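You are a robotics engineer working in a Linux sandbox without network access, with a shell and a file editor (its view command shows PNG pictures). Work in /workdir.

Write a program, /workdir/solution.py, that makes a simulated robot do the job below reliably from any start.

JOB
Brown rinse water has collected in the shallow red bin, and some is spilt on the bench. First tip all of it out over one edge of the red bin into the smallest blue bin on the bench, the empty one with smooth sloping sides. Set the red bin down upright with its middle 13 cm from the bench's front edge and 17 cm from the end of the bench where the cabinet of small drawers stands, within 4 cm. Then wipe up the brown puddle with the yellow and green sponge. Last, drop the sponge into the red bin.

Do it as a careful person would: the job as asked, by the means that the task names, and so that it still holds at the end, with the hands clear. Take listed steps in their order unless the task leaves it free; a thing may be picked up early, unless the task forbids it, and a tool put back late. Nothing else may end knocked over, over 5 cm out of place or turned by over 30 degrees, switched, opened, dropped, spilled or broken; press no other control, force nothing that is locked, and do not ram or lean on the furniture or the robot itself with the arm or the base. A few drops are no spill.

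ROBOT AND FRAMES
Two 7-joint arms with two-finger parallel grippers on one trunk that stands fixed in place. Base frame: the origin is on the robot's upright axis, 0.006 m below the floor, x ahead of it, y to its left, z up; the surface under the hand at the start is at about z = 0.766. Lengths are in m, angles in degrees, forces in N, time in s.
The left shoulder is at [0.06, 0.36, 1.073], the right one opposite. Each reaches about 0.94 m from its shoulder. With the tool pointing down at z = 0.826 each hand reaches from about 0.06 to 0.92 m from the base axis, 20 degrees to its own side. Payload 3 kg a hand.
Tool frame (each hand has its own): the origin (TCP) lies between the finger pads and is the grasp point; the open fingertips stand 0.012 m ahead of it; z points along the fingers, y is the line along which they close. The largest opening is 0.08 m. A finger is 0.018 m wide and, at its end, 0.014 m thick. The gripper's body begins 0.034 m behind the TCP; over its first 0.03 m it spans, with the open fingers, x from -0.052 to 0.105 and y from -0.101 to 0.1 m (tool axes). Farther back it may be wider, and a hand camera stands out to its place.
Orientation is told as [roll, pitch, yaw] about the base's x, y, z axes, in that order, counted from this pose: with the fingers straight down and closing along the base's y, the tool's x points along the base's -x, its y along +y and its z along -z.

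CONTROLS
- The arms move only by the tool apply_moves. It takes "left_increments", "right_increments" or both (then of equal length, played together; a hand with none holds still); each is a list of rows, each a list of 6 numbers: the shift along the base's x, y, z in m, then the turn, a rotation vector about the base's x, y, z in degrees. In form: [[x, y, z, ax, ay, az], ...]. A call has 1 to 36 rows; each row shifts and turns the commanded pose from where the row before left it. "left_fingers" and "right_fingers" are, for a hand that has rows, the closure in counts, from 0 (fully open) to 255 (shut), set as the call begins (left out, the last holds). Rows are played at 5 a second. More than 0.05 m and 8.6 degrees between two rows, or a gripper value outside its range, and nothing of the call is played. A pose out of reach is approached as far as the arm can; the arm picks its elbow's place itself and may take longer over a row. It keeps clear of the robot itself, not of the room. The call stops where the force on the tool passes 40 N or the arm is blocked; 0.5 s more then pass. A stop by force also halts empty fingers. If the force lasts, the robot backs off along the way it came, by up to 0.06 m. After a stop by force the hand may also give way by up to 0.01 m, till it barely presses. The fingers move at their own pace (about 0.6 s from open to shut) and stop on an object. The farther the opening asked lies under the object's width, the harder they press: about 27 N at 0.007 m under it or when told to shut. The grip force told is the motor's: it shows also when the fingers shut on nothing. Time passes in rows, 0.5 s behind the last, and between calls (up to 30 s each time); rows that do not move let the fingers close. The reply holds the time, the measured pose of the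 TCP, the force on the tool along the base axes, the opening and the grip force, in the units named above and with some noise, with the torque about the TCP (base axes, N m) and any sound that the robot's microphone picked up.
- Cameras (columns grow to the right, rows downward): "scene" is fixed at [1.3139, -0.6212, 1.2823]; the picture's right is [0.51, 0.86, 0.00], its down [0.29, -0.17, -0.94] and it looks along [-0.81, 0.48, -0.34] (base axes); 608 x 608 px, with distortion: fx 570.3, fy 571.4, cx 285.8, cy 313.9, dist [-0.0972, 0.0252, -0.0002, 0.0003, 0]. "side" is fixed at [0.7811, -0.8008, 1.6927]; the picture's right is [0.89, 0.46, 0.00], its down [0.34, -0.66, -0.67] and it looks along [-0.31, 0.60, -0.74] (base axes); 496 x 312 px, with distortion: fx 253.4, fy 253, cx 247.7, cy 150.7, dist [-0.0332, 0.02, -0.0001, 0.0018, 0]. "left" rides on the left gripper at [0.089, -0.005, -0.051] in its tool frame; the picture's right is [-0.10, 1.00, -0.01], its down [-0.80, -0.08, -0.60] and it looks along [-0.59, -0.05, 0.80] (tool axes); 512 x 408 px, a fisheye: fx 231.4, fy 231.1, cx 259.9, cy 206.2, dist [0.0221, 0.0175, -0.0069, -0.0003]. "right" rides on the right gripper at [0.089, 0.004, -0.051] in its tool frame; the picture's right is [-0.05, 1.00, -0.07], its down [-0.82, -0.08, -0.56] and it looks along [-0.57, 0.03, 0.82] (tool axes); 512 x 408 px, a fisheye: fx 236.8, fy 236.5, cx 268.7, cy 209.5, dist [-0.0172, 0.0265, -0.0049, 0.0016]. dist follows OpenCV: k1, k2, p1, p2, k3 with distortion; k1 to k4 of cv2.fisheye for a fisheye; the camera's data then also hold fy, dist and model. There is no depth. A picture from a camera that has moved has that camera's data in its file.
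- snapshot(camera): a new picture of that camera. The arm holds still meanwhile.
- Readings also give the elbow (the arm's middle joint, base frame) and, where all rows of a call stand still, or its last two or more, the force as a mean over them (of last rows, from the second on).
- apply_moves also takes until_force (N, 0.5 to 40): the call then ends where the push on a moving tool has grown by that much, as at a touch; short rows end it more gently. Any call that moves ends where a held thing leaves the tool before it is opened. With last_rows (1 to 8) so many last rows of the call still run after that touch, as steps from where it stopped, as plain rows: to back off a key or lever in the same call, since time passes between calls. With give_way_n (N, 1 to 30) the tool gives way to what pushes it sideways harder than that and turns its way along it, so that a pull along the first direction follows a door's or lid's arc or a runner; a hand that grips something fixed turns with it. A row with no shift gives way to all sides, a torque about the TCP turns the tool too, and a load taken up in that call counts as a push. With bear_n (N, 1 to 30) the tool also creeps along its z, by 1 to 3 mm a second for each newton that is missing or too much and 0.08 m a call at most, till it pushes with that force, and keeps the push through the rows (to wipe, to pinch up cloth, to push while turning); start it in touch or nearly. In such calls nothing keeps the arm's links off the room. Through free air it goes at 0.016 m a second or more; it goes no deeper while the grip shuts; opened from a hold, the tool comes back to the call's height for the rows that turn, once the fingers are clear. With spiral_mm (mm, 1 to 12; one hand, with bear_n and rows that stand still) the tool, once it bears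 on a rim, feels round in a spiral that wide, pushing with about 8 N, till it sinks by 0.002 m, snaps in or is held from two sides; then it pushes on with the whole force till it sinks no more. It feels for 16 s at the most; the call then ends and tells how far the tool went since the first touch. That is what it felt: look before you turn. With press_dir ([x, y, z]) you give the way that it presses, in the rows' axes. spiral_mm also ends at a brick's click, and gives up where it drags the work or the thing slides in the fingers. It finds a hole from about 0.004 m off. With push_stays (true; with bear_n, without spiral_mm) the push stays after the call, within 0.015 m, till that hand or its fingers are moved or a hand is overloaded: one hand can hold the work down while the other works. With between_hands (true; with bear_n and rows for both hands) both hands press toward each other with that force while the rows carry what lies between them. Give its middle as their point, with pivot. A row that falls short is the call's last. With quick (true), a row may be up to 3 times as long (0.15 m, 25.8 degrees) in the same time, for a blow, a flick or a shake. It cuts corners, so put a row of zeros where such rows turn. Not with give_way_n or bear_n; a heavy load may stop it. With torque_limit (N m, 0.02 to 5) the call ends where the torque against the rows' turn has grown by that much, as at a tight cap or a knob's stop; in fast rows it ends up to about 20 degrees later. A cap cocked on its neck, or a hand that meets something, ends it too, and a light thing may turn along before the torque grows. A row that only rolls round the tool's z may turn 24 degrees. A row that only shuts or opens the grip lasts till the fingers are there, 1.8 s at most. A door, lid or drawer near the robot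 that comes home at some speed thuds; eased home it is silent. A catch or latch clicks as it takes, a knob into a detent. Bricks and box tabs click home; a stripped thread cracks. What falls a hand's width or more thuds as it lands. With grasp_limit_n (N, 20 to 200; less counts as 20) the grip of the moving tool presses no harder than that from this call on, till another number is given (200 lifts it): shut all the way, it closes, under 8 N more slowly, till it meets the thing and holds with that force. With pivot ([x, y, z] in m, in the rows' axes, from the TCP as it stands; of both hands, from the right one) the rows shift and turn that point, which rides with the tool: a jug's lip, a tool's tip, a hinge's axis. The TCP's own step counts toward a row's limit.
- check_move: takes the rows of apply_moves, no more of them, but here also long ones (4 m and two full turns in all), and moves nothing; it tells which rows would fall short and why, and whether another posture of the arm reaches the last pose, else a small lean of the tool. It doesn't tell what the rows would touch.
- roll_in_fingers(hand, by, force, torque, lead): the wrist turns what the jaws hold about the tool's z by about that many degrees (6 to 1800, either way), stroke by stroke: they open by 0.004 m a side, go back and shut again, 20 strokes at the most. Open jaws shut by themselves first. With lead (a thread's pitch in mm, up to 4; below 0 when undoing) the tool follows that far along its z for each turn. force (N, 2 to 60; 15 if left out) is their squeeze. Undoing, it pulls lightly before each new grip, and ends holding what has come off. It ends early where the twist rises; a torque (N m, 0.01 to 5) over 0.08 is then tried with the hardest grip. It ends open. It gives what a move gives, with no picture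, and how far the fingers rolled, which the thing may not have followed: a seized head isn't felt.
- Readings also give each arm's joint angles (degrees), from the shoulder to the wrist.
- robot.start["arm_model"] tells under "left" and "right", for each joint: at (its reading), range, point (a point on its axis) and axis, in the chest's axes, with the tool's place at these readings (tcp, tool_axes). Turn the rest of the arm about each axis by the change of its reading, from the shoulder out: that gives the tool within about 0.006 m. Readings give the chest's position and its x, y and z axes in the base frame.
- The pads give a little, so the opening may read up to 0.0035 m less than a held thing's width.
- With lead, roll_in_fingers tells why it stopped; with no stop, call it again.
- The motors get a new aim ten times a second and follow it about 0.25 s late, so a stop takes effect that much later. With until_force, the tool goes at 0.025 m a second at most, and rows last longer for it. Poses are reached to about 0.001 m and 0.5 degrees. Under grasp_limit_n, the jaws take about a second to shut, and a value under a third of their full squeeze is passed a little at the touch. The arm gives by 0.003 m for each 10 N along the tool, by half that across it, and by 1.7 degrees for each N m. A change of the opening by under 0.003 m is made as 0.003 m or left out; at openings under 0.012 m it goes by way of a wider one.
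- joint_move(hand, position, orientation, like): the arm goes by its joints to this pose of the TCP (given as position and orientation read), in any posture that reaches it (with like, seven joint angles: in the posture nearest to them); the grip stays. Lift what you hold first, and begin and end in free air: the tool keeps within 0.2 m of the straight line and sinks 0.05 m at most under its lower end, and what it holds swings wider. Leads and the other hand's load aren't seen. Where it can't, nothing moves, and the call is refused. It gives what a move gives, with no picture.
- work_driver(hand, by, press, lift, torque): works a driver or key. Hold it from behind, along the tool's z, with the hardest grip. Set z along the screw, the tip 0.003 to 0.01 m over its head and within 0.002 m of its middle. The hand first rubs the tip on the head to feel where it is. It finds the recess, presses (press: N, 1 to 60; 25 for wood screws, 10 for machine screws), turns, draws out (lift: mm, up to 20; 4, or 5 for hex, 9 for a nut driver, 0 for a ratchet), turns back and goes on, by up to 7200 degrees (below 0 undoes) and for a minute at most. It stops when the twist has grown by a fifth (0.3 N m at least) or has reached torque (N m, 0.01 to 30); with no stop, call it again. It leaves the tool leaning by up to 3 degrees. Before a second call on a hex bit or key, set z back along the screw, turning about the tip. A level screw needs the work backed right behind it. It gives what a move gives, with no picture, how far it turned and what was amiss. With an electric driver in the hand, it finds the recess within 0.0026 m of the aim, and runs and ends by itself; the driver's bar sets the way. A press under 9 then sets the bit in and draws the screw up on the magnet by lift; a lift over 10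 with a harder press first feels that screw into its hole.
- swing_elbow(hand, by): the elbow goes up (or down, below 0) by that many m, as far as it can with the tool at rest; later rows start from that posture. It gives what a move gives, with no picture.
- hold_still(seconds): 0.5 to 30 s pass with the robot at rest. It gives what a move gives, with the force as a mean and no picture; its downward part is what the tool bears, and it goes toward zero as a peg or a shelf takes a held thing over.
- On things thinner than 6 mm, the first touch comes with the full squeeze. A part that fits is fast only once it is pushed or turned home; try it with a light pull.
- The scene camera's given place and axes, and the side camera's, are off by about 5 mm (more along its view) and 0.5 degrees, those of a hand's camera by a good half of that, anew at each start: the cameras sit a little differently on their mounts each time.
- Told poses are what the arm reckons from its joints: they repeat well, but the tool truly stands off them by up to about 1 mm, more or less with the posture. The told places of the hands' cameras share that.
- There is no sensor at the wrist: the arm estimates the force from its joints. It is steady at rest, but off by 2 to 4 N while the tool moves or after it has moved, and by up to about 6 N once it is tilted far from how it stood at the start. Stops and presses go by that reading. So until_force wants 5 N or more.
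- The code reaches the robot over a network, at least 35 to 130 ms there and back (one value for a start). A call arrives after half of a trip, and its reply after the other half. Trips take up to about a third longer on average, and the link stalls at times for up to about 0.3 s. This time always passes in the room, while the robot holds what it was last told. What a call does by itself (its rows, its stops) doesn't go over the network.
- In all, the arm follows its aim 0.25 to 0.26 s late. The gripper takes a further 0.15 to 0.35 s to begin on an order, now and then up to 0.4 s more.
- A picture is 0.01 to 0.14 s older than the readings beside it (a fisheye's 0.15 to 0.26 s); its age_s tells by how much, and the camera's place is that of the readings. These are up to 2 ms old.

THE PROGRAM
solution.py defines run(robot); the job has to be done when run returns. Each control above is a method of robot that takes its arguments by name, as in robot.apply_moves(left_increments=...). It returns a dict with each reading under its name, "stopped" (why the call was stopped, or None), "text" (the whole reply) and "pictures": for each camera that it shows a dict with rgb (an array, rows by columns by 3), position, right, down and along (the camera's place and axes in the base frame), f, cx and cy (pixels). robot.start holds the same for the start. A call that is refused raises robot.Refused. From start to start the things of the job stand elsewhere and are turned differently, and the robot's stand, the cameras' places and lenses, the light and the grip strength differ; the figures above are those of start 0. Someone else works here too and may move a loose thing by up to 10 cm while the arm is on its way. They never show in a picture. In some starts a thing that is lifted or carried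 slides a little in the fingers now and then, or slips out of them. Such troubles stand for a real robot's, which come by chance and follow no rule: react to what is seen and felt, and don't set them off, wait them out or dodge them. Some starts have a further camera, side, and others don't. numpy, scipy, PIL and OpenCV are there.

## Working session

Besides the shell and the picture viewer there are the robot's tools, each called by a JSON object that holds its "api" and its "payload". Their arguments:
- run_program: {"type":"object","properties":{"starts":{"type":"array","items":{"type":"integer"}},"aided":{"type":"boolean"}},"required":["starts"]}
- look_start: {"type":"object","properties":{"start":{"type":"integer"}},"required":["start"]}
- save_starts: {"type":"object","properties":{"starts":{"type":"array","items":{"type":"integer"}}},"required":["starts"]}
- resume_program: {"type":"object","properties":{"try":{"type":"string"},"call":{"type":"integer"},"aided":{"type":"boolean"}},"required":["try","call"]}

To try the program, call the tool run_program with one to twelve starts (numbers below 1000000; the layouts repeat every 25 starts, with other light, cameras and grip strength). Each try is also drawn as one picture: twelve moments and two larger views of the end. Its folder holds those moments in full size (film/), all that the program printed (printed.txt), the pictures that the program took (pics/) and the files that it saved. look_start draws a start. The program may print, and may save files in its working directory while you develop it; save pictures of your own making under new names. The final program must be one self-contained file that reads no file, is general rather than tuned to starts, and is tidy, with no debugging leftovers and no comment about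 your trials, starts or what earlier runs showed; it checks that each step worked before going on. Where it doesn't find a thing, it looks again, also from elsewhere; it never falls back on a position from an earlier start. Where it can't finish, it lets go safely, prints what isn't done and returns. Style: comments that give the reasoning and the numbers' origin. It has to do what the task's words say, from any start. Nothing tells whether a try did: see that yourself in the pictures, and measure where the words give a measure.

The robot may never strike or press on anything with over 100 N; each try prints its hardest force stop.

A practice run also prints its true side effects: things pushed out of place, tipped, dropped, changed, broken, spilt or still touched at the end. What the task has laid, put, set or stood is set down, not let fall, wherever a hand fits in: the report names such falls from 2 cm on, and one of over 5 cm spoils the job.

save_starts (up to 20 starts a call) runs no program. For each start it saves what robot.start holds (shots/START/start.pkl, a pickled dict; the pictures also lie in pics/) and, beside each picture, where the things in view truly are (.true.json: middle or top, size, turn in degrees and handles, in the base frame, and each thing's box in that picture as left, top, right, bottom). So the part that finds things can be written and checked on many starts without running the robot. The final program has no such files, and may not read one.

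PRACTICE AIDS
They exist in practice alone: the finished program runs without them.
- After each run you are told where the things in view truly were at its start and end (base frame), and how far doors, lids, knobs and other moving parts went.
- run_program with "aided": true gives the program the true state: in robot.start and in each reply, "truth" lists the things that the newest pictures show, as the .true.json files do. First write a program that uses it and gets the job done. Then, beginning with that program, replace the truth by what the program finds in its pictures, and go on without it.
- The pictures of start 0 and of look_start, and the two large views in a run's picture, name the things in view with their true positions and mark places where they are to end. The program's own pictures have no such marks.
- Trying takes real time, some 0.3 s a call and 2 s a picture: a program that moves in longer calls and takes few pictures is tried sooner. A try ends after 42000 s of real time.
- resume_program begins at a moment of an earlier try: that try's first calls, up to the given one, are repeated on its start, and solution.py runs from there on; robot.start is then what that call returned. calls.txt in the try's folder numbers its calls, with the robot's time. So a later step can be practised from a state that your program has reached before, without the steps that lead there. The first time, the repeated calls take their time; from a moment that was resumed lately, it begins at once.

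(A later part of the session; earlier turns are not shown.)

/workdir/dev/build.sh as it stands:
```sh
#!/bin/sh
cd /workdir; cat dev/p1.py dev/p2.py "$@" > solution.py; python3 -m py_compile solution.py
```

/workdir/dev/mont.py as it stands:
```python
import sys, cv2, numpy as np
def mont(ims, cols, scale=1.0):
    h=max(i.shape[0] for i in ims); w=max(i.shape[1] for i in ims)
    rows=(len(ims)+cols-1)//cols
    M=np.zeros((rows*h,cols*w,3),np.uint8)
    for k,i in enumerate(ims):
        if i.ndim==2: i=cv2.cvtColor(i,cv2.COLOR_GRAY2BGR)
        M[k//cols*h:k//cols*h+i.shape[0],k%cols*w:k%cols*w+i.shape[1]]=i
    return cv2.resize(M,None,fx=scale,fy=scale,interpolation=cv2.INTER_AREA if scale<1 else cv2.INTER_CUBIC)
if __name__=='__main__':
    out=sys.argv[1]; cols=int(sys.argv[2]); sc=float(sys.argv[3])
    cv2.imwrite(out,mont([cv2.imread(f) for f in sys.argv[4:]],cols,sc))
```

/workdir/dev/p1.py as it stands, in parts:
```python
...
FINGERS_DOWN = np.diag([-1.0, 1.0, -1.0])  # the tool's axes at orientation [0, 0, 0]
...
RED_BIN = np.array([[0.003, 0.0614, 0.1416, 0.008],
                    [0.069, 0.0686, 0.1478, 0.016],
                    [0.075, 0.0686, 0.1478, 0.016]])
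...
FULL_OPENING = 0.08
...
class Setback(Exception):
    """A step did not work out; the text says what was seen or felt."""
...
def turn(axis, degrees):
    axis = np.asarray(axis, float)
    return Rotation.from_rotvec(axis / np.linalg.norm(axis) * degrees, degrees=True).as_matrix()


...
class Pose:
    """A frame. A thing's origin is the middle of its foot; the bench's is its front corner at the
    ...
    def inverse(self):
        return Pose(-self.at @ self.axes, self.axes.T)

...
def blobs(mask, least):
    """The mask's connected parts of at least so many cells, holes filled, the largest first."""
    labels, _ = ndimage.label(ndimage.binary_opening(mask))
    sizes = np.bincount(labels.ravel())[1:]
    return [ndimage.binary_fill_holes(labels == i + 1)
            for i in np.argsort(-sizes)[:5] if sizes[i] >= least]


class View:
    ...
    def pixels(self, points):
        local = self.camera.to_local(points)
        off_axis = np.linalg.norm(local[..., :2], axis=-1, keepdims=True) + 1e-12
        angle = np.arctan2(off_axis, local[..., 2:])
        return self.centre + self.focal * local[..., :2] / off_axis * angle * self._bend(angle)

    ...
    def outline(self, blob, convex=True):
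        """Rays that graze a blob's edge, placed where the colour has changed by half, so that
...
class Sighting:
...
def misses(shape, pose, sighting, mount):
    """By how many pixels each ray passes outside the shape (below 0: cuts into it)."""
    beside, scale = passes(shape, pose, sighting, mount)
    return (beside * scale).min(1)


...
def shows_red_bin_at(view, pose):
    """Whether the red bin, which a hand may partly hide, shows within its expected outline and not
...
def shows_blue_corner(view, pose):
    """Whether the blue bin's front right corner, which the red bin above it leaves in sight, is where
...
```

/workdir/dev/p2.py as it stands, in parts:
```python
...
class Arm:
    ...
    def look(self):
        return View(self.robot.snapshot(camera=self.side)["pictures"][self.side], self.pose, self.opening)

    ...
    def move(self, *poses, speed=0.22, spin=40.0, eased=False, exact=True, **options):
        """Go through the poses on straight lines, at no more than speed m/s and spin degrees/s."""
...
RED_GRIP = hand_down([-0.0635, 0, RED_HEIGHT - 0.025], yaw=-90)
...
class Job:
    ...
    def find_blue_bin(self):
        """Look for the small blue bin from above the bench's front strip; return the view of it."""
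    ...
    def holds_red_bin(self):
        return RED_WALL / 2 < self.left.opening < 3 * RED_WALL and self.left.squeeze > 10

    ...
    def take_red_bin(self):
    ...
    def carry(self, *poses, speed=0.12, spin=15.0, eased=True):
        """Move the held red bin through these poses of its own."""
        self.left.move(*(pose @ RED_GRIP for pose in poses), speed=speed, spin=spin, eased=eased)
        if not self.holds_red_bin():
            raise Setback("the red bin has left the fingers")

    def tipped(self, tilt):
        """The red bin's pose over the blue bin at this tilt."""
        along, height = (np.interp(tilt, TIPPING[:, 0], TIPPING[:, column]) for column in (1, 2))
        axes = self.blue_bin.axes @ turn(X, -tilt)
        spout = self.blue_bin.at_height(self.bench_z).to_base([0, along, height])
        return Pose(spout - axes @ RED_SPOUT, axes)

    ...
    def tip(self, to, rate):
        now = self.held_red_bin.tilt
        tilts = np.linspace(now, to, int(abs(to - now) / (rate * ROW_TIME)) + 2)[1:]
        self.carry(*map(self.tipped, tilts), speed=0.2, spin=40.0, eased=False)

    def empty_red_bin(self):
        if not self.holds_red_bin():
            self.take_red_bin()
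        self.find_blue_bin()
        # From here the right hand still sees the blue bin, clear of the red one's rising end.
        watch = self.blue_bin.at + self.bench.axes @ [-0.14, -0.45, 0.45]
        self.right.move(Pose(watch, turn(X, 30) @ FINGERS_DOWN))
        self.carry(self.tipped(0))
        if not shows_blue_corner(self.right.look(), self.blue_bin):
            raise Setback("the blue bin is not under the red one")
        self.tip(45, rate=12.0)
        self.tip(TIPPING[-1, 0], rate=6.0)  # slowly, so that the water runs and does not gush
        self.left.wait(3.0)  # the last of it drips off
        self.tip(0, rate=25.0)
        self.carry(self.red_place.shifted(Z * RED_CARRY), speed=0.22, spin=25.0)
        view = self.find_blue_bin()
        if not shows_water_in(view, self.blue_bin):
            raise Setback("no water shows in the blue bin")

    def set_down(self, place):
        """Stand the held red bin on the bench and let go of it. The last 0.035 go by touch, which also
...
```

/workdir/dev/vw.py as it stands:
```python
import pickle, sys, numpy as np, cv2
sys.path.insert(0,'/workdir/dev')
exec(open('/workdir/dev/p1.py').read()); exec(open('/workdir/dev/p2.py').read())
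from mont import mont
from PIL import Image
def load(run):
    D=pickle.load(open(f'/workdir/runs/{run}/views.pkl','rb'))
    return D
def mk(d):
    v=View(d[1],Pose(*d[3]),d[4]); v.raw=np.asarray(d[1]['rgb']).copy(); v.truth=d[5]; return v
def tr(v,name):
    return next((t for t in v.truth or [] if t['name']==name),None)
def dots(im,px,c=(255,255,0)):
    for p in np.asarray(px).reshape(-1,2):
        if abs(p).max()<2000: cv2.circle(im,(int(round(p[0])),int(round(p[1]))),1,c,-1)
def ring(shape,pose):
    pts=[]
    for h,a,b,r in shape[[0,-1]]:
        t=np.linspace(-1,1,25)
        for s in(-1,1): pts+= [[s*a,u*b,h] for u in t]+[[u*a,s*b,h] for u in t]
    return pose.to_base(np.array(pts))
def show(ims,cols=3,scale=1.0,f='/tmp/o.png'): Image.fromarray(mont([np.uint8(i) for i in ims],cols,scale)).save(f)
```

```bash
cd /workdir && cat dev/kin.py; python3 -c "
import pickle,glob,json
s=pickle.load(open(sorted(glob.glob('shots/*/start.pkl'))[0],'rb'))
m=s['arm_model']['left']
print(m)
"; grep -h " take l" runs/01[012]*/log.txt | grep "w 0.00[23]" | awk 'NR%2==1' | sed 's/F \[[^]]*\]//' | cut -c1-150 | sort -k6 | head -40; grep -h "tip l" runs/009_start10/log.txt | cut -c1-200
```

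```text
import numpy as np, pickle, sys
sys.path.insert(0,'dev')
from lib0 import *
from scipy.optimize import least_squares
s=pickle.load(open('shots/0/start.pkl','rb'))
def fk(h,q):
    m=s['arm_model'][h]; R=np.eye(3); t=np.zeros(3); pts=[]
    for p,a,q0,qi in zip(m['point'],m['axis'],m['at'],q):
        p=np.array(p); pts.append(R@p+t+[0,0,1.073])
        Ri=rot(a,qi-q0); t=R@(p-Ri@p)+t; R=R@Ri
    return R@np.array(m['tcp'])+t+[0,0,1.073], R@np.array(m['tool_axes']).T, pts
def ik(h,p,R,q0):
    def f(q):
        a,B,_=fk(h,q); return np.r_[(a-p)*1000,Rot.from_matrix(B@R.T).as_rotvec(degrees=True)*5,(q-q0)*0.02, q[2]*0.02]
    r=least_squares(f,q0); return r.x
if __name__=='__main__':
  for name,yaw0,yaw1,side in [('camdown',-90,-90,1),('camdown -45',-90,-45,1),('camup',90,90,-1),('camup70',90,70,-1),('camup turn',-90,-220,-1)]:
    q=np.array(s['left_joint angles']); print(name)
    for y in np.linspace(0,yaw0,5): q=ik('left',np.array([0.5,0.35,1.0]),down(y),q)
    for k in np.linspace(0,1,6): q=ik('left',np.array([0.5,0.35-0.45*k,1.0]),down(yaw0+(yaw1-yaw0)*k),q)
    for t in range(0,121,15):
        R=down(yaw1); R=R@rot(Y,-side*t)
        q=ik('left',np.array([0.48,-0.1,1.02]),R,q); print(t,q.round(),R[:,2].round(2),(R[:,0]*side).round(2),fk('left',q)[2][5].round(2))
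{'at': [7.97, -20.36, 8.22, 110.73, 2.79, 89.43, 15.63], 'range': [[-164.0, 164.0], [-99.0, 99.0], [-164.0, 164.0], [6.0, 174.0], [-164.0, 164.0], [-33.0, 179.0], [-209.0, 119.0]], 'point': [[0.06, 0.36, 0.0], [0.06, 0.36, 0.0], [-0.0489, 0.3752, 0.2963], [0.0253, 0.3529, 0.3247], [0.3947, 0.2451, 0.4033], [0.3947, 0.2451, 0.4033], [0.4795, 0.2215, 0.2963]], 'axis': [[0.0, 0.0, -1.0], [0.1387, 0.9903, 0.0], [0.3445, -0.0482, -0.9375], [0.2701, 0.9616, 0.0498], [-0.9628, 0.2699, 0.0098], [0.2699, 0.9629, 0.0012], [-0.0005, -0.0011, 1.0]], 'slides': [False, False, False, False, False, False, False], 'tcp': [0.4795, 0.2216, 0.1963], 'tool_axes': [[-1.0, 0.0006, -0.0005], [0.0006, 1.0, 0.0011], [0.0005, 0.0011, -1.0]]}
15 t=18.1 take l [0.491, 0.2488, 0.8197] [0.0, -0.3, -84.6]  w 0.0029 g 35.0 q [8, 13, 6, 148, -3, 19, -68]  
15 t=16.3 take l [0.5077, 0.3112, 0.8129] [0.0, 0.0, -60.4]  w 0.003 g 32.0 q [5, 15, 1, 146, -1, 19, -54]  
15 t=17.8 take l [0.5042, 0.3238, 0.8123] [-0.1, 0.0, -70.4]  w 0.003 g 27.8 q [4, 14, 1, 147, -1, 18, -65]  
15 t=17.5 take l [0.432, 0.3411, 0.806] [0.0, -0.4, -109.8]  w 0.003 g 32.7 q [6, 8, -3, 160, 4, 12, -110]  
15 t=15.7 take l [0.5656, 0.3489, 0.82] [-0.2, -0.1, -66.6]  w 0.003 g 30.1 q [-2, 20, 3, 136, -2, 25, -64]  
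17 t=20.5 take l [0.5352, 0.3575, 0.817] [0.0, 0.1, -88.7]  w 0.003 g 34.1 q [-2, 17, 2, 142, -2, 21, -87]  
15 t=17.0 take l [0.4951, 0.3607, 0.8076] [0.0, -0.4, -62.4]  w 0.0032 g 44.0 q [2, 14, -2, 149, 2, 16, -64]  
15 t=17.1 take l [0.5119, 0.3609, 0.8173] [0.0, -0.2, -80.9]  w 0.0031 g 27.1 q [-1, 14, 1, 146, 0, 20, -81]  
15 t=17.1 take l [0.531, 0.365, 0.8038] [-0.1, 0.1, -84.1]  w 0.003 g 42.1 q [-2, 19, 2, 142, -2, 19, -83]  
15 t=17.6 take l [0.5124, 0.4005, 0.811] [-0.1, -0.1, -96.6]  w 0.003 g 39.2 q [-7, 16, 2, 146, -1, 19, -101]  
17 t=20.7 take l [0.5435, 0.4191, 0.8117] [-0.1, 0.0, -90.6]  w 0.0031 g 35.9 q [-9, 19, 2, 139, -1, 22, -97]  
17 t=19.0 take l [0.47, 0.4214, 0.8245] [0.0, -0.2, -74.4]  w 0.003 g 29.8 q [-2, 9, -6, 153, 4, 18, -86]  
22 t=33.8 (2) take l [0.4637, 0.4201, 0.806] [0.0, 0.1, -74.4]  w 0.003 g 39.9 q [2, 12, -9, 154, 7, 14, -88]  
43 t=67.5 (1) take l [0.4648, 0.4203, 0.8058] [0.1, 0.3, -74.2]  w 0.003 g 40.3 q [-2, 12, -5, 154, 4, 14, -85]  
64 t=101.2 (1) take l [0.4665, 0.4207, 0.8064] [0.0, 0.0, -73.8]  w 0.003 g 40.1 q [-5, 12, -3, 153, 3, 15, -84]  
26 t=37.1 (1) take l [0.4685, 0.4215, 0.8145] [0.0, -0.1, -74.9]  w 0.003 g 30.1 q [1, 11, -8, 153, 6, 16, -88]  
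22 t=33.1 (1) take l [0.496, 0.3617, 0.8125] [-0.1, 0.3, -62.4]  w 0.0032 g 44.4 q [3, 14, -3, 149, 2, 18, -64]  
22 t=33.8 (2) take l [0.4992, 0.3215, 0.8165] [0.0, -0.1, -70.3]  w 0.0029 g 43.9 q [5, 13, 0, 148, 0, 18, -66]  
64 t=97.8 (1) take l [0.5024, 0.3102, 0.8115] [0.0, -0.2, -60.8]  w 0.0029 g 21.5 q [3, 15, 3, 147, -2, 18, -53]  
22 t=34.1 (1) take l [0.5029, 0.3228, 0.8097] [-0.2, -0.3, -70.2]  w 0.003 g 28.2 q [3, 15, 2, 147, 0, 18, -65]  
43 t=65.3 (2) take l [0.503, 0.3106, 0.8116] [0.0, -0.2, -60.5]  w 0.0029 g 21.0 q [4, 15, 2, 147, -1, 18, -53]  
22 t=33.0 (2) take l [0.5042, 0.3085, 0.8112] [0.0, 0.1, -60.3]  w 0.0029 g 21.3 q [6, 15, 1, 147, -1, 18, -53]  
22 t=35.5 (2) take l [0.5264, 0.3626, 0.8014] [0.0, -0.5, -83.7]  w 0.0031 g 23.8 q [-2, 18, 2, 143, 0, 18, -84]  
22 t=34.7 (1) take l [0.5364, 0.358, 0.8092] [-0.1, -0.1, -88.9]  w 0.003 g 34.8 q [-3, 18, 3, 141, -2, 20, -87]  
22 t=34.0 (1) take l [0.5421, 0.4197, 0.8026] [0.1, -0.1, -90.6]  w 0.0031 g 42.9 q [-8, 20, 1, 139, -1, 20, -97]  
43 t=67.5 (1) take l [0.5427, 0.4205, 0.8015] [0.1, 0.2, -90.6]  w 0.0031 g 43.5 q [-12, 20, 4, 139, -5, 20, -94]  
64 t=100.9 (1) take l [0.5439, 0.4187, 0.8027] [0.1, 0.1, -90.1]  w 0.0031 g 42.7 q [-14, 20, 6, 139, -7, 21, -92]  
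26 t=38.9 (1) take l [0.5448, 0.4199, 0.8027] [0.0, 0.1, -90.9]  w 0.0031 g 44.6 q [-8, 20, 1, 139, -1, 21, -97]  
22 t=32.2 (2) take l [0.5642, 0.3478, 0.8143] [0.0, 0.0, -66.8]  w 0.003 g 29.8 q [-1, 20, 2, 136, -2, 24, -64]  
22 t=39.2 pour>tip l [0.5657, -0.15, 1.0115] [-0.4, -44.7, -78.9] F [0.4, -2.1, -1.0] w 0.003 g 38.2 q [-1, 31, 50, 111, 23, 13, -63]  
23 t=45.1 pour>tip l [0.554, -0.0923, 1.0364] [-0.2, -75.5, -79.1] F [2.0, -0.8, -0.9] w 0.003 g 38.0 q [-35, 72, 86, 128, 17, -11, -92]  
24 t=53.2 pour>tip l [0.5403, -0.0169, 1.0479] [179.2, -73.8, 101.6] F [0.9, 0.5, -0.1] w 0.003 g 37.6 q [-36, 32, 61, 131, 113, 67, -165]  
26 t=62.1 pour>tip l [0.5581, -0.1153, 0.9922] [0.0, -0.1, -79.2] F [0.7, 0.3, -1.6] w 0.003 g 37.7 q [40, 29, 5, 90, -3, 61, -34]  
```

```bash
cd /workdir && python3 -c "
exec(open('dev/vw.py').read())
import glob,os
for p in sorted(glob.glob('runs/00[3-9]*')):
    if os.path.exists(p+'/views.pkl'):
        D=load(os.path.basename(p)); n=[i for i,d in enumerate(D) if d[2]=='left' and d[4]<.01]
        if n: print(p,n)
"; ls runs/003_start0/pics runs/008_start4/pics | head -70 | tr '\n' ' '
```

```text
runs/003_start0/pics: 000_left.json 000_left.png 000_right.json 000_right.png 000_scene.json 000_scene.png 000_side.json 000_side.png 005_left.json 005_left.png 007_left.json 007_left.png 010_left.json 010_left.png 013_left.json 013_left.png 017_left.json 017_left.png 018_right.json 018_right.png 021_left.json 021_left.png 022_scene.json 022_scene.png 024_left.json 024_left.png 025_scene.json 025_scene.png 027_left.json 027_left.png 028_scene.json 028_scene.png 030_left.json 030_left.png 031_scene.json 031_scene.png 033_left.json 033_left.png 034_scene.json 034_scene.png 036_left.json 036_left.png 037_scene.json 037_scene.png 038_right.json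 038_right.png 039_side.json 039_side.png 041_left.json 041_left.png 049_left.json 049_left.png  runs/008_start4/pics: 000_left.json 000_left.png 000_right.json 000_right.png 000_scene.json 000_scene.png 000_side.json 000_side.png 002_left.json 002_left.png 004_right.json 004_right.png 007_left.json 007_left.png 009_left.json 
```

```bash
cd /workdir && python3 -c "
exec(open('dev/vw.py').read())
ims=[np.array(Image.open(f'runs/003_start0/pics/{n:03d}_left.png').convert('RGB')) for n in (10,13,17,21,24,27,33,36,41)]
show(ims,3,0.9)
"
```

```text
(no output)
```

View /tmp/o.png

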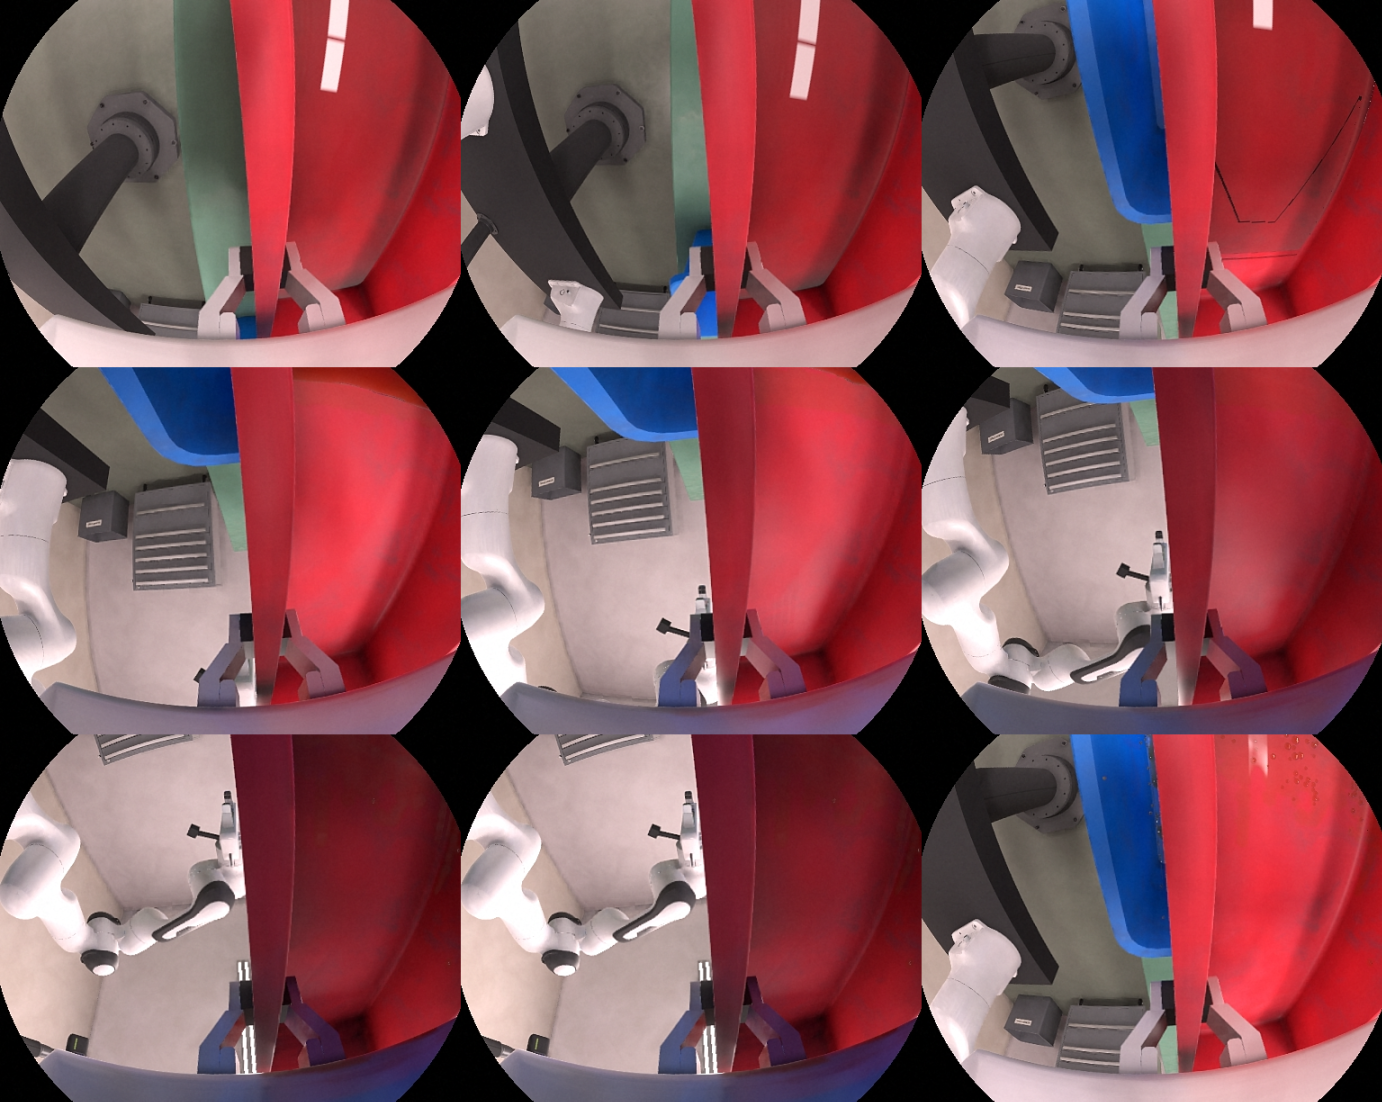

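```bash
cd /workdir && cat > dev/seat.py <<'EOF'
exec(open('/workdir/dev/vw.py').read())
import glob,os,re
def held_views(prefixes):
    for path in sorted(sum((glob.glob('/workdir/runs/%s*'%a) for a in prefixes),[])):
        if not os.path.exists(path+'/log.txt'): continue
        D=load(os.path.basename(path)); w=1
        for l in open(path+'/log.txt'):
            m=re.search(r' l (\[[^\]]*\]) (\[[^\]]*\]) F .* w (\S+) g (\S+)',l)
            if m: tool=Pose(np.array(eval(m[1])),Rotation.from_euler('xyz',eval(m[2]),degrees=True).as_matrix()@FINGERS_DOWN); w=float(m[3])
            m=re.search(r'snap right view (\d+)',l)
            if m and w<.009 and tool.at[1]<.1: yield os.path.basename(path),mk(D[int(m[1])]),tool
if __name__=='__main__':
    ims=[]
    for run,v,tool in held_views(sys.argv[1:]):
        pose=tool@RED_GRIP.inverse(); im=v.raw.copy()
        rays=v.outline(blobs(v.red,1000)[0]); dots(im,v.pixels(v.camera.at+rays))
        out=[]
        for dz,ang in ((0,0),(-.007,0),(-.015,0),(0,4),(0,-4),(0,8),(0,-8)):
            p=tool@Pose(np.array([0,0,dz]),turn(Y,ang))@RED_GRIP.inverse()
            m=misses(RED_BIN,p,Sighting(v,rays),np.zeros(6)); out.append(np.percentile(abs(m),[50,75]).round(1).tolist())
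        print(run,len(rays),out); ims.append(im)
    show(ims[:6],3,.9)
EOF
python3 dev/seat.py 009 010
```

```text
009_start1 97 [[2.1, 3.3], [4.8, 5.8], [7.3, 8.9], [1.4, 2.8], [4.5, 5.9], [1.8, 5.3], [6.1, 8.3]]
009_start10 85 [[3.1, 4.3], [5.4, 7.2], [7.3, 10.9], [1.7, 3.4], [4.3, 6.9], [2.1, 3.7], [5.8, 8.9]]
009_start4 96 [[0.7, 9.4], [2.8, 8.6], [5.8, 7.6], [2.1, 8.9], [2.8, 9.6], [3.4, 9.1], [5.2, 9.7]]
010_start50 89 [[2.2, 3.5], [4.0, 5.4], [6.3, 8.3], [2.1, 3.2], [3.1, 5.5], [3.1, 4.2], [4.0, 7.2]]
010_start52 92 [[3.1, 5.1], [5.7, 7.4], [8.1, 10.1], [2.2, 4.5], [5.7, 7.6], [1.8, 4.6], [7.1, 9.9]]
010_start53 106 [[5.2, 6.4], [7.2, 8.8], [9.4, 12.4], [3.7, 5.4], [5.8, 8.8], [2.3, 5.4], [7.0, 10.2]]
010_start54 86 [[1.3, 7.6], [3.3, 7.2], [5.8, 7.8], [1.0, 6.9], [3.1, 7.4], [2.3, 6.7], [5.6, 7.9]]
010_start55 92 [[1.4, 3.9], [1.5, 4.0], [4.2, 5.4], [2.7, 6.3], [1.6, 3.9], [4.1, 8.0], [3.8, 5.9]]
010_start56 98 [[2.9, 7.0], [5.4, 6.4], [8.3, 9.5], [1.5, 7.0], [5.3, 7.0], [1.9, 7.0], [7.8, 9.7]]
010_start57 88 [[3.5, 6.2], [5.2, 6.7], [6.8, 9.2], [2.4, 6.1], [4.9, 6.9], [1.8, 6.0], [6.3, 8.8]]
010_start58 95 [[3.5, 4.3], [5.8, 6.5], [8.3, 10.0], [2.6, 3.5], [5.2, 7.0], [2.3, 4.8], [7.4, 9.2]]
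010_start59 104 [[5.4, 6.4], [7.9, 9.4], [10.1, 12.3], [3.7, 4.7], [7.2, 8.9], [3.2, 4.6], [9.0, 11.2]]
010_start60 86 [[2.6, 4.1], [4.8, 7.5], [7.2, 10.4], [1.2, 3.7], [4.4, 7.2], [1.7, 5.0], [6.5, 10.1]]
010_start61 86 [[2.1, 2.9], [4.1, 6.1], [6.1, 8.8], [1.3, 3.1], [2.8, 5.6], [2.1, 3.8], [4.5, 8.2]]
010_start62 87 [[4.8, 7.2], [6.9, 9.5], [9.4, 12.6], [3.2, 4.9], [6.8, 9.3], [2.3, 4.3], [8.9, 10.9]]
```

View /tmp/o.png

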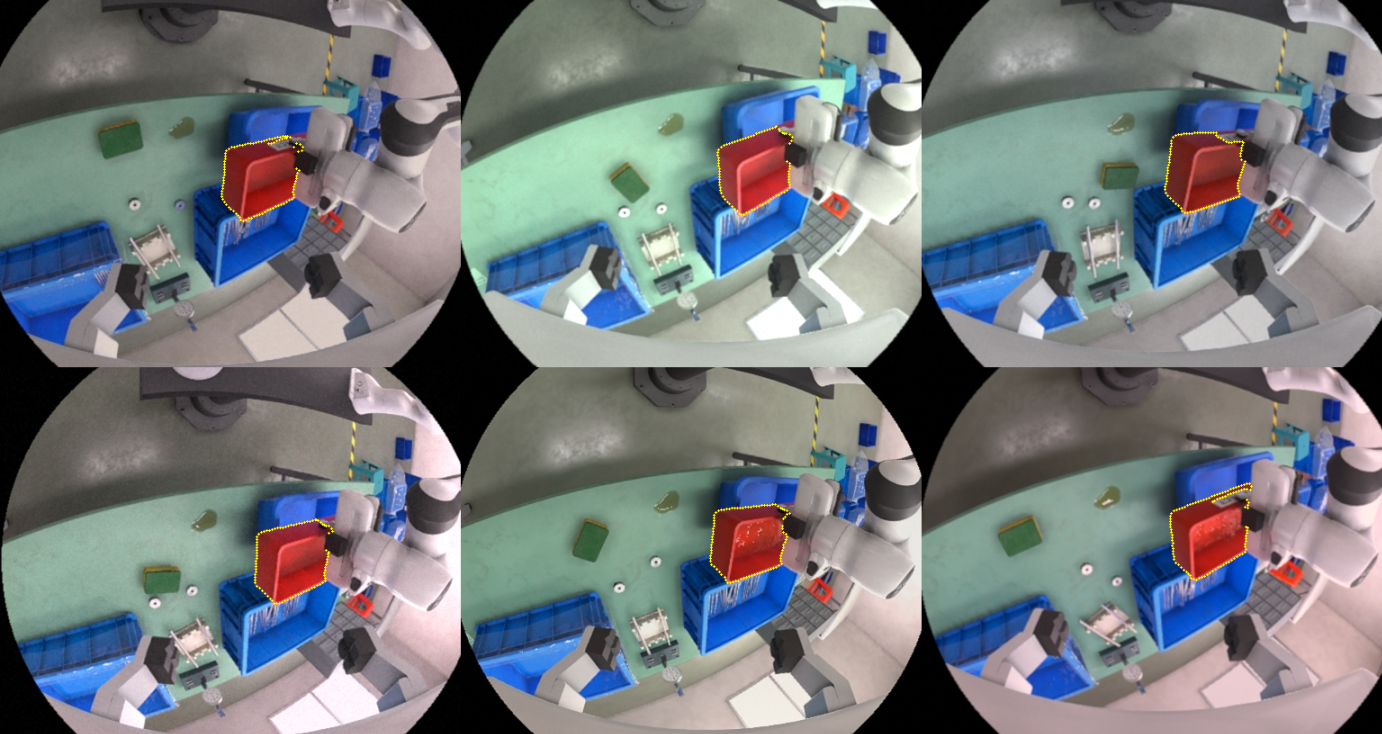

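```bash
cd /workdir && python3 - <<'EOF'
p='dev/p2.py'; s=open(p).read()
old=s[s.index("    def empty_red_bin(self):"):s.index("        self.tip(45, rate=12.0)")]
new='''    def empty_red_bin(self):
        self.find_blue_bin()
        # From here the right hand sees both bins, clear of the red one's rising end.
        watch = self.blue_bin.at + self.bench.axes @ [-0.14, -0.45, 0.45]
        self.right.move(Pose(watch, turn(X, 30) @ FINGERS_DOWN))
        if not self.holds_red_bin():
            self.take_red_bin()
        self.carry(self.tipped(0))
        view = self.right.look()
        if not shows_red_bin_at(view, self.held_red_bin):
            self.set_down(self.red_bin)  # to be gripped anew
            raise Setback("the red bin has shifted in the fingers")
        if not shows_blue_corner(view, self.blue_bin):
            raise Setback("the blue bin is not under the red one")
'''
s=s.replace(old,new); open(p,'w').write(s)
EOF
cat > dev/dry.py <<'EOF'

# practice without pouring; ends as soon as the water is stirred (that is slow to simulate)
class _Stop(BaseException): pass
Job.tip = lambda *a, **k: None
shows_water_in = lambda *a: True
_play0 = Arm._play
def _play1(self, rows, **o):
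    r = _play0(self, rows, **o)
    if self.robot.took > 10 + 0.8 * len(rows) and self.side == 'left':
        print('WOKEN at call', self.robot.n, self.pose.at.round(3), self.opening, r and r[:60]); raise _Stop
    return r
Arm._play = _play1
_grip0 = Arm.grip
def _grip1(self, o, **k):
    if o == FULL_OPENING and self.side == 'right' and self.pose.at[1] > 0.1: raise _Stop
    _grip0(self, o, **k)
Arm.grip = _grip1
_run0 = _real_run
def _real_run(robot):
    try: _run0(robot)
    except _Stop: pass
EOF
python3 - <<'EOF'
import sys; sys.argv=['x']
__name__='x'
exec(open('/workdir/dev/seat.py').read())
for run,v,tool in held_views(['011','010_start5[457]']):
    print(run,[shows_red_bin_at(v,tool@Pose(np.array([0,0,dz]),turn(Y,ang))@RED_GRIP.inverse()) for dz,ang in ((0,0),(-.007,0),(-.015,0),(0,4),(0,-4),(0,8),(0,-8),(0,12),(0,-12))])
EOF
sh dev/build.sh dev/dbg.py dev/dry.py
```

```text
010_start54 [np.True_, np.True_, np.True_, np.True_, np.True_, np.True_, np.True_, np.True_, np.False_]
010_start55 [np.True_, np.True_, np.True_, np.True_, np.True_, np.False_, np.False_, np.False_, np.False_]
010_start57 [np.True_, np.True_, np.True_, np.True_, np.True_, np.True_, np.True_, np.True_, np.False_]
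```

{"api": "run_program", "payload": {"starts": [100,101,102,103,104,105,106,107,108,109,110,112], "aided": true}}

```text
start 100: the program ran to its end; ended at 46 s after 26 calls; force stops 0; side effects: reject bin is still touched; sponge was laid on the spill, not wiped over it; picture: runs/018_start100/film.png
truly, at the start (base frame, m): red reject bin middle [0.555, 0.256, 0.801], turned 95.0 degrees; small blue parts bin middle [0.551, -0.086, 0.828], turned -92.0 degrees; packing bench front top [0.542, -0.449, 0.764], turned -93.0 degrees; sponge middle [0.619, -0.518, 0.78]
truly, at the end (base frame, m): red reject bin middle [0.553, 0.256, 0.943], turned 95.0 degrees; small blue parts bin middle [0.551, -0.086, 0.828], turned -92.0 degrees; packing bench front top [0.542, -0.449, 0.764], turned -93.0 degrees; sponge middle [0.619, -0.518, 0.78]; tare key middle [0.733, 0.241, 0.828], slid to -0.0 (shut 0.0, open 0.002); scale power key middle [0.733, 0.195, 0.828], slid to -0.0 (shut 0.0, open 0.002); parts scale middle [0.836, 0.29, 0.808], turned -91.0 degrees
truly, parts that move: tare key slides from 0 (shut) to 2 (open) mm: -0 at the start, -0 to -0 on the way, -0 at the end; scale power key slides from 0 (shut) to 2 (open) mm: -0 at the start, -0 to -0 on the way, -0 at the end
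WOKEN at call 26 [0.491 0.25  0.989] 0.0029 None

start 101: the program ran to its end; ended at 129 s after 68 calls; force stops 0; side effects: sponge is still touched; picture: runs/018_start101/film.png
truly, at the start (base frame, m): red reject bin middle [0.546, 0.387, 0.788], turned -94.0 degrees; small blue parts bin middle [0.543, -0.07, 0.816], turned -93.0 degrees; packing bench front top [0.515, -0.412, 0.751], turned -95.0 degrees; sponge middle [0.455, -0.496, 0.767]; tare key middle [0.725, 0.271, 0.815], slid to -0.0 (shut 0.0, open 0.002); scale power key middle [0.722, 0.225, 0.815], slid to -0.0 (shut 0.0, open 0.002)
truly, at the end (base frame, m): red reject bin middle [0.573, 0.385, 0.788], turned -95.0 degrees; small blue parts bin middle [0.543, -0.07, 0.816], turned -93.0 degrees; packing bench front top [0.515, -0.412, 0.751], turned -95.0 degrees; sponge middle [0.566, 0.31, 0.846]; tare key middle [0.725, 0.271, 0.815], slid to -0.0 (shut 0.0, open 0.002); scale power key middle [0.722, 0.225, 0.815], slid to -0.0 (shut 0.0, open 0.002); parts scale middle [0.829, 0.315, 0.796], turned -93.0 degrees; steel shaft middle [0.875, 0.025, 0.769], turned -9.0 degrees; steel shaft middle [0.865, 0.003, 0.769], turned -3.0 degrees; steel shaft middle [0.863, -0.014, 0.769], turned -7.0 degrees
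truly, parts that move: tare key slides from 0 (shut) to 2 (open) mm: -0 at the start, -0 to -0 on the way, -0 at the end; scale power key slides from 0 (shut) to 2 (open) mm: -0 at the start, -0 to -0 on the way, -0 at the end

start 102: the program ran to its end; ended at 127 s after 69 calls; force stops 0; side effects: sponge is still touched; picture: runs/018_start102/film.png
truly, at the start (base frame, m): red reject bin middle [0.621, 0.373, 0.796], turned 113.0 degrees; small blue parts bin middle [0.616, -0.058, 0.823], turned -95.0 degrees; packing bench front top [0.608, -0.42, 0.758], turned -92.0 degrees; sponge middle [0.603, -0.562, 0.774]; ring gauge middle [0.726, -0.402, 0.765], turned -95.0 degrees
truly, at the end (base frame, m): red reject bin middle [0.621, 0.387, 0.796], turned 88.0 degrees; small blue parts bin middle [0.616, -0.058, 0.823], turned -95.0 degrees; packing bench front top [0.608, -0.42, 0.758], turned -92.0 degrees; sponge middle [0.617, 0.319, 0.863]; tare key middle [0.824, 0.267, 0.822], slid to -0.0 (shut 0.0, open 0.002); scale power key middle [0.834, 0.223, 0.822], slid to -0.0 (shut 0.0, open 0.002); parts scale middle [0.912, 0.339, 0.803], turned -77.0 degrees; steel shaft middle [0.944, 0.035, 0.777], turned -6.0 degrees
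truly, parts that move: tare key slides from 0 (shut) to 2 (open) mm: -0 at the start, -0 to -0 on the way, -0 at the end; scale power key slides from 0 (shut) to 2 (open) mm: -0 at the start, -0 to -0 on the way, -0 at the end

start 103: the program ran to its end; ended at 127 s after 68 calls; force stops 0; side effects: sponge is still touched; picture: runs/018_start103/film.png
truly, at the start (base frame, m): red reject bin middle [0.528, 0.437, 0.798], turned -75.0 degrees; small blue parts bin middle [0.524, 0.026, 0.826], turned -79.0 degrees; packing bench front top [0.574, -0.374, 0.761], turned -85.0 degrees; sponge middle [0.558, -0.536, 0.777]; tare key middle [0.702, 0.35, 0.825], slid to -0.0 (shut 0.0, open 0.002); scale power key middle [0.712, 0.305, 0.825], slid to -0.0 (shut 0.0, open 0.002)
truly, at the end (base frame, m): red reject bin middle [0.494, 0.43, 0.798], turned -85.0 degrees; small blue parts bin middle [0.524, 0.026, 0.826], turned -79.0 degrees; packing bench front top [0.574, -0.374, 0.761], turned -85.0 degrees; sponge middle [0.506, 0.363, 0.858]; tare key middle [0.702, 0.35, 0.825], slid to -0.0 (shut 0.0, open 0.002); scale power key middle [0.712, 0.305, 0.825], slid to -0.0 (shut 0.0, open 0.002); parts scale middle [0.79, 0.422, 0.806], turned -77.0 degrees; steel shaft middle [0.851, 0.119, 0.779], turned 1.0 degrees; steel shaft middle [0.846, 0.097, 0.779], turned 7.0 degrees
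truly, parts that move: tare key slides from 0 (shut) to 2 (open) mm: -0 at the start, -0 to -0 on the way, -0 at the end; scale power key slides from 0 (shut) to 2 (open) mm: -0 at the start, -0 to -0 on the way, -0 at the end

start 104: the program ran to its end; ended at 128 s after 67 calls; force stops 0; side effects: sponge is still touched; picture: runs/018_start104/film.png
truly, at the start (base frame, m): red reject bin middle [0.562, 0.344, 0.798], turned -60.0 degrees; small blue parts bin middle [0.542, -0.114, 0.826], turned -98.0 degrees; packing bench front top [0.514, -0.468, 0.761], turned -95.0 degrees; sponge middle [0.607, -0.419, 0.777]; blue shaft crate middle [0.862, -0.173, 0.841], turned -95.0 degrees
truly, at the end (base frame, m): red reject bin middle [0.586, 0.339, 0.798], turned -96.0 degrees; small blue parts bin middle [0.542, -0.114, 0.826], turned -98.0 degrees; packing bench front top [0.514, -0.468, 0.761], turned -95.0 degrees; sponge middle [0.583, 0.268, 0.85]; tare key middle [0.776, 0.225, 0.825], slid to -0.0 (shut 0.0, open 0.002); parts scale middle [0.881, 0.27, 0.806], turned -93.0 degrees; steel shaft middle [0.877, -0.034, 0.779], turned -10.0 degrees; steel shaft middle [0.868, -0.056, 0.779], turned -4.0 degrees
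truly, parts that move: tare key slides from 0 (shut) to 2 (open) mm: -0 at the start, -0 to -0 on the way, -0 at the end; scale power key slides from 0 (shut) to 2 (open) mm: -0 at the start, -0 to -0 on the way, -0 at the end

start 105: the program ran to its end; ended at 133 s after 77 calls; force stops 0; side effects: sponge is still touched; picture: runs/018_start105/film.png
truly, at the start (base frame, m): red reject bin middle [0.554, 0.392, 0.8], turned 118.0 degrees; small blue parts bin middle [0.561, -0.04, 0.827], turned -91.0 degrees; packing bench front top [0.546, -0.404, 0.762], turned -92.0 degrees; sponge middle [0.557, -0.58, 0.779]; ring gauge middle [0.678, -0.364, 0.769], turned -119.0 degrees
truly, at the end (base frame, m): red reject bin middle [0.571, 0.397, 0.8], turned 88.0 degrees; small blue parts bin middle [0.561, -0.04, 0.827], turned -91.0 degrees; packing bench front top [0.546, -0.404, 0.762], turned -92.0 degrees; sponge middle [0.567, 0.323, 0.859]; tare key middle [0.782, 0.294, 0.826], slid to -0.0 (shut 0.0, open 0.002); scale power key middle [0.797, 0.25, 0.826], slid to -0.0 (shut 0.0, open 0.002); parts scale middle [0.862, 0.374, 0.807], turned -71.0 degrees; steel shaft middle [0.888, 0.048, 0.781], turned -7.0 degrees; steel shaft middle [0.879, 0.026, 0.781], turned -1.0 degrees
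truly, parts that move: tare key slides from 0 (shut) to 2 (open) mm: -0 at the start, -0 to -0 on the way, -0 at the end; scale power key slides from 0 (shut) to 2 (open) mm: -0 at the start, -0 to -0 on the way, -0 at the end
Trying to wipe up the puddle: the right hand stopped in row 2 (right hand): the held thing left the tool; the commanded pose is now the measured one.
Trying to wipe up the puddle: the right hand stopped in row 4 (right hand): the held thing left the tool; the commanded pose is now the measured one.
Trying to wipe up the puddle: the right hand stopped in row 1 (right hand): the held thing left the tool; the commanded pose is now the measured one.

start 106: the program ran to its end; ended at 124 s after 68 calls; force stops 0; side effects: sponge is still touched; picture: runs/018_start106/film.png
truly, at the start (base frame, m): red reject bin middle [0.6, 0.359, 0.797], turned -89.0 degrees; small blue parts bin middle [0.587, -0.107, 0.824], turned -101.0 degrees; packing bench front top [0.55, -0.464, 0.759], turned -97.0 degrees; sponge middle [0.48, -0.585, 0.775]; scale power key middle [0.788, 0.261, 0.823], slid to -0.0 (shut 0.0, open 0.002); tare key middle [0.809, 0.302, 0.823], slid to -0.0 (shut 0.0, open 0.002)
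truly, at the end (base frame, m): red reject bin middle [0.638, 0.342, 0.797], turned -97.0 degrees; small blue parts bin middle [0.587, -0.107, 0.824], turned -101.0 degrees; packing bench front top [0.55, -0.464, 0.759], turned -97.0 degrees; sponge middle [0.633, 0.275, 0.857]; scale power key middle [0.788, 0.261, 0.823], slid to -0.0 (shut 0.0, open 0.002); tare key middle [0.809, 0.302, 0.823], slid to -0.0 (shut 0.0, open 0.002); parts scale middle [0.923, 0.299, 0.804], turned -117.0 degrees; steel shaft middle [0.924, -0.039, 0.778], turned -11.0 degrees; steel shaft middle [0.914, -0.06, 0.778], turned -5.0 degrees
truly, parts that move: scale power key slides from 0 (shut) to 2 (open) mm: -0 at the start, -0 to -0 on the way, -0 at the end; tare key slides from 0 (shut) to 2 (open) mm: -0 at the start, -0 to -0 on the way, -0 at the end

start 107: the program ran to its end; ended at 127 s after 68 calls; force stops 0; side effects: sponge is still touched; picture: runs/018_start107/film.png
truly, at the start (base frame, m): red reject bin middle [0.493, 0.32, 0.806], turned -110.0 degrees; small blue parts bin middle [0.542, -0.029, 0.834], turned -91.0 degrees; packing bench front top [0.558, -0.378, 0.769], turned -87.0 degrees; sponge middle [0.493, -0.455, 0.785]; tare key middle [0.721, 0.334, 0.833], slid to -0.0 (shut 0.0, open 0.002); scale power key middle [0.719, 0.288, 0.833], slid to -0.0 (shut 0.0, open 0.002)
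truly, at the end (base frame, m): red reject bin middle [0.511, 0.423, 0.806], turned -87.0 degrees; small blue parts bin middle [0.542, -0.029, 0.834], turned -91.0 degrees; packing bench front top [0.558, -0.378, 0.769], turned -87.0 degrees; sponge middle [0.518, 0.35, 0.865]; tare key middle [0.721, 0.334, 0.833], slid to -0.0 (shut 0.0, open 0.002); scale power key middle [0.719, 0.288, 0.833], slid to -0.0 (shut 0.0, open 0.002); parts scale middle [0.825, 0.379, 0.814], turned -93.0 degrees; steel shaft middle [0.856, 0.103, 0.787], turned -2.0 degrees
truly, parts that move: tare key slides from 0 (shut) to 2 (open) mm: -0 at the start, -0 to -0 on the way, -0 at the end; scale power key slides from 0 (shut) to 2 (open) mm: -0 at the start, -0 to -0 on the way, -0 at the end

start 108: the program ran to its end; ended at 126 s after 67 calls; force stops 0; side effects: sponge is still touched; picture: runs/018_start108/film.png
truly, at the start (base frame, m): red reject bin middle [0.574, 0.369, 0.8], turned -81.0 degrees; small blue parts bin middle [0.528, -0.074, 0.827], turned -88.0 degrees; packing bench front top [0.51, -0.423, 0.762], turned -93.0 degrees; sponge middle [0.456, -0.494, 0.778]
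truly, at the end (base frame, m): red reject bin middle [0.541, 0.385, 0.8], turned -93.0 degrees; small blue parts bin middle [0.528, -0.074, 0.827], turned -88.0 degrees; packing bench front top [0.51, -0.423, 0.762], turned -93.0 degrees; sponge middle [0.54, 0.316, 0.85]; tare key middle [0.755, 0.277, 0.826], slid to -0.0 (shut 0.0, open 0.002); scale power key middle [0.747, 0.231, 0.826], slid to -0.0 (shut 0.0, open 0.002); parts scale middle [0.864, 0.309, 0.807], turned -100.0 degrees; steel shaft middle [0.853, 0.027, 0.781], turned -7.0 degrees; steel shaft middle [0.845, 0.005, 0.781], turned -1.0 degrees
truly, parts that move: tare key slides from 0 (shut) to 2 (open) mm: -0 at the start, -0 to -0 on the way, -0 at the end; scale power key slides from 0 (shut) to 2 (open) mm: -0 at the start, -0 to -0 on the way, -0 at the end

start 109: the program ran to its end; ended at 129 s after 68 calls; force stops 0; side effects: sponge is still touched; picture: runs/018_start109/film.png
truly, at the start (base frame, m): red reject bin middle [0.563, 0.344, 0.8], turned 110.0 degrees; small blue parts bin middle [0.581, -0.071, 0.828], turned -90.0 degrees; packing bench front top [0.563, -0.428, 0.763], turned -93.0 degrees; sponge middle [0.594, -0.538, 0.779]
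truly, at the end (base frame, m): red reject bin middle [0.596, 0.373, 0.8], turned 87.0 degrees; small blue parts bin middle [0.581, -0.071, 0.828], turned -90.0 degrees; packing bench front top [0.563, -0.428, 0.763], turned -93.0 degrees; sponge middle [0.594, 0.3, 0.86]; tare key middle [0.77, 0.264, 0.827], slid to -0.0 (shut 0.0, open 0.002); scale power key middle [0.78, 0.219, 0.827], slid to -0.0 (shut 0.0, open 0.002); parts scale middle [0.859, 0.335, 0.808], turned -77.0 degrees
truly, parts that move: tare key slides from 0 (shut) to 2 (open) mm: -0 at the start, -0 to -0 on the way, -0 at the end; scale power key slides from 0 (shut) to 2 (open) mm: -0 at the start, -0 to -0 on the way, -0 at the end

start 110: the program ran to its end; ended at 127 s after 69 calls; force stops 0; side effects: sponge is still touched; picture: runs/018_start110/film.png
truly, at the start (base frame, m): red reject bin middle [0.593, 0.371, 0.796], turned 96.0 degrees; small blue parts bin middle [0.601, 0.008, 0.823], turned -79.0 degrees; packing bench front top [0.638, -0.346, 0.758], turned -85.0 degrees; sponge middle [0.713, -0.406, 0.775]; scale power key middle [0.748, 0.376, 0.822], slid to -0.0 (shut 0.0, open 0.002); tare key middle [0.761, 0.42, 0.822], slid to -0.0 (shut 0.0, open 0.002)
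truly, at the end (base frame, m): red reject bin middle [0.556, 0.453, 0.796], turned 95.0 degrees; small blue parts bin middle [0.601, 0.008, 0.823], turned -79.0 degrees; packing bench front top [0.638, -0.346, 0.758], turned -85.0 degrees; sponge middle [0.564, 0.382, 0.864]; scale power key middle [0.748, 0.376, 0.822], slid to -0.0 (shut 0.0, open 0.002); tare key middle [0.761, 0.42, 0.822], slid to -0.0 (shut 0.0, open 0.002); parts scale middle [0.873, 0.439, 0.803], turned -107.0 degrees; steel shaft middle [0.917, 0.146, 0.777], turned 1.0 degrees; steel shaft middle [0.911, 0.124, 0.777], turned 7.0 degrees
truly, parts that move: scale power key slides from 0 (shut) to 2 (open) mm: -0 at the start, -0 to -0 on the way, -0 at the end; tare key slides from 0 (shut) to 2 (open) mm: -0 at the start, -0 to -0 on the way, -0 at the end

start 112: the program ran to its end; ended at 124 s after 68 calls; force stops 0; side effects: sponge is still touched; picture: runs/018_start112/film.png
truly, at the start (base frame, m): red reject bin middle [0.575, 0.393, 0.788], turned 83.0 degrees; small blue parts bin middle [0.534, -0.039, 0.816], turned -90.0 degrees; packing bench front top [0.522, -0.39, 0.751], turned -92.0 degrees; sponge middle [0.56, -0.467, 0.767]; scale power key middle [0.741, 0.31, 0.815], slid to -0.0 (shut 0.0, open 0.002); tare key middle [0.75, 0.355, 0.815], slid to -0.0 (shut 0.0, open 0.002)
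truly, at the end (base frame, m): red reject bin middle [0.533, 0.413, 0.788], turned 89.0 degrees; small blue parts bin middle [0.534, -0.039, 0.816], turned -90.0 degrees; packing bench front top [0.522, -0.39, 0.751], turned -92.0 degrees; sponge middle [0.528, 0.344, 0.848]; scale power key middle [0.741, 0.31, 0.815], slid to -0.0 (shut 0.0, open 0.002); tare key middle [0.75, 0.355, 0.815], slid to -0.0 (shut 0.0, open 0.002); parts scale middle [0.859, 0.385, 0.796], turned -100.0 degrees; steel shaft middle [0.859, 0.065, 0.769], turned -6.0 degrees
truly, parts that move: scale power key slides from 0 (shut) to 2 (open) mm: -0 at the start, -0 to -0 on the way, -0 at the end; tare key slides from 0 (shut) to 2 (open) mm: -0 at the start, -0 to -0 on the way, -0 at the end
```

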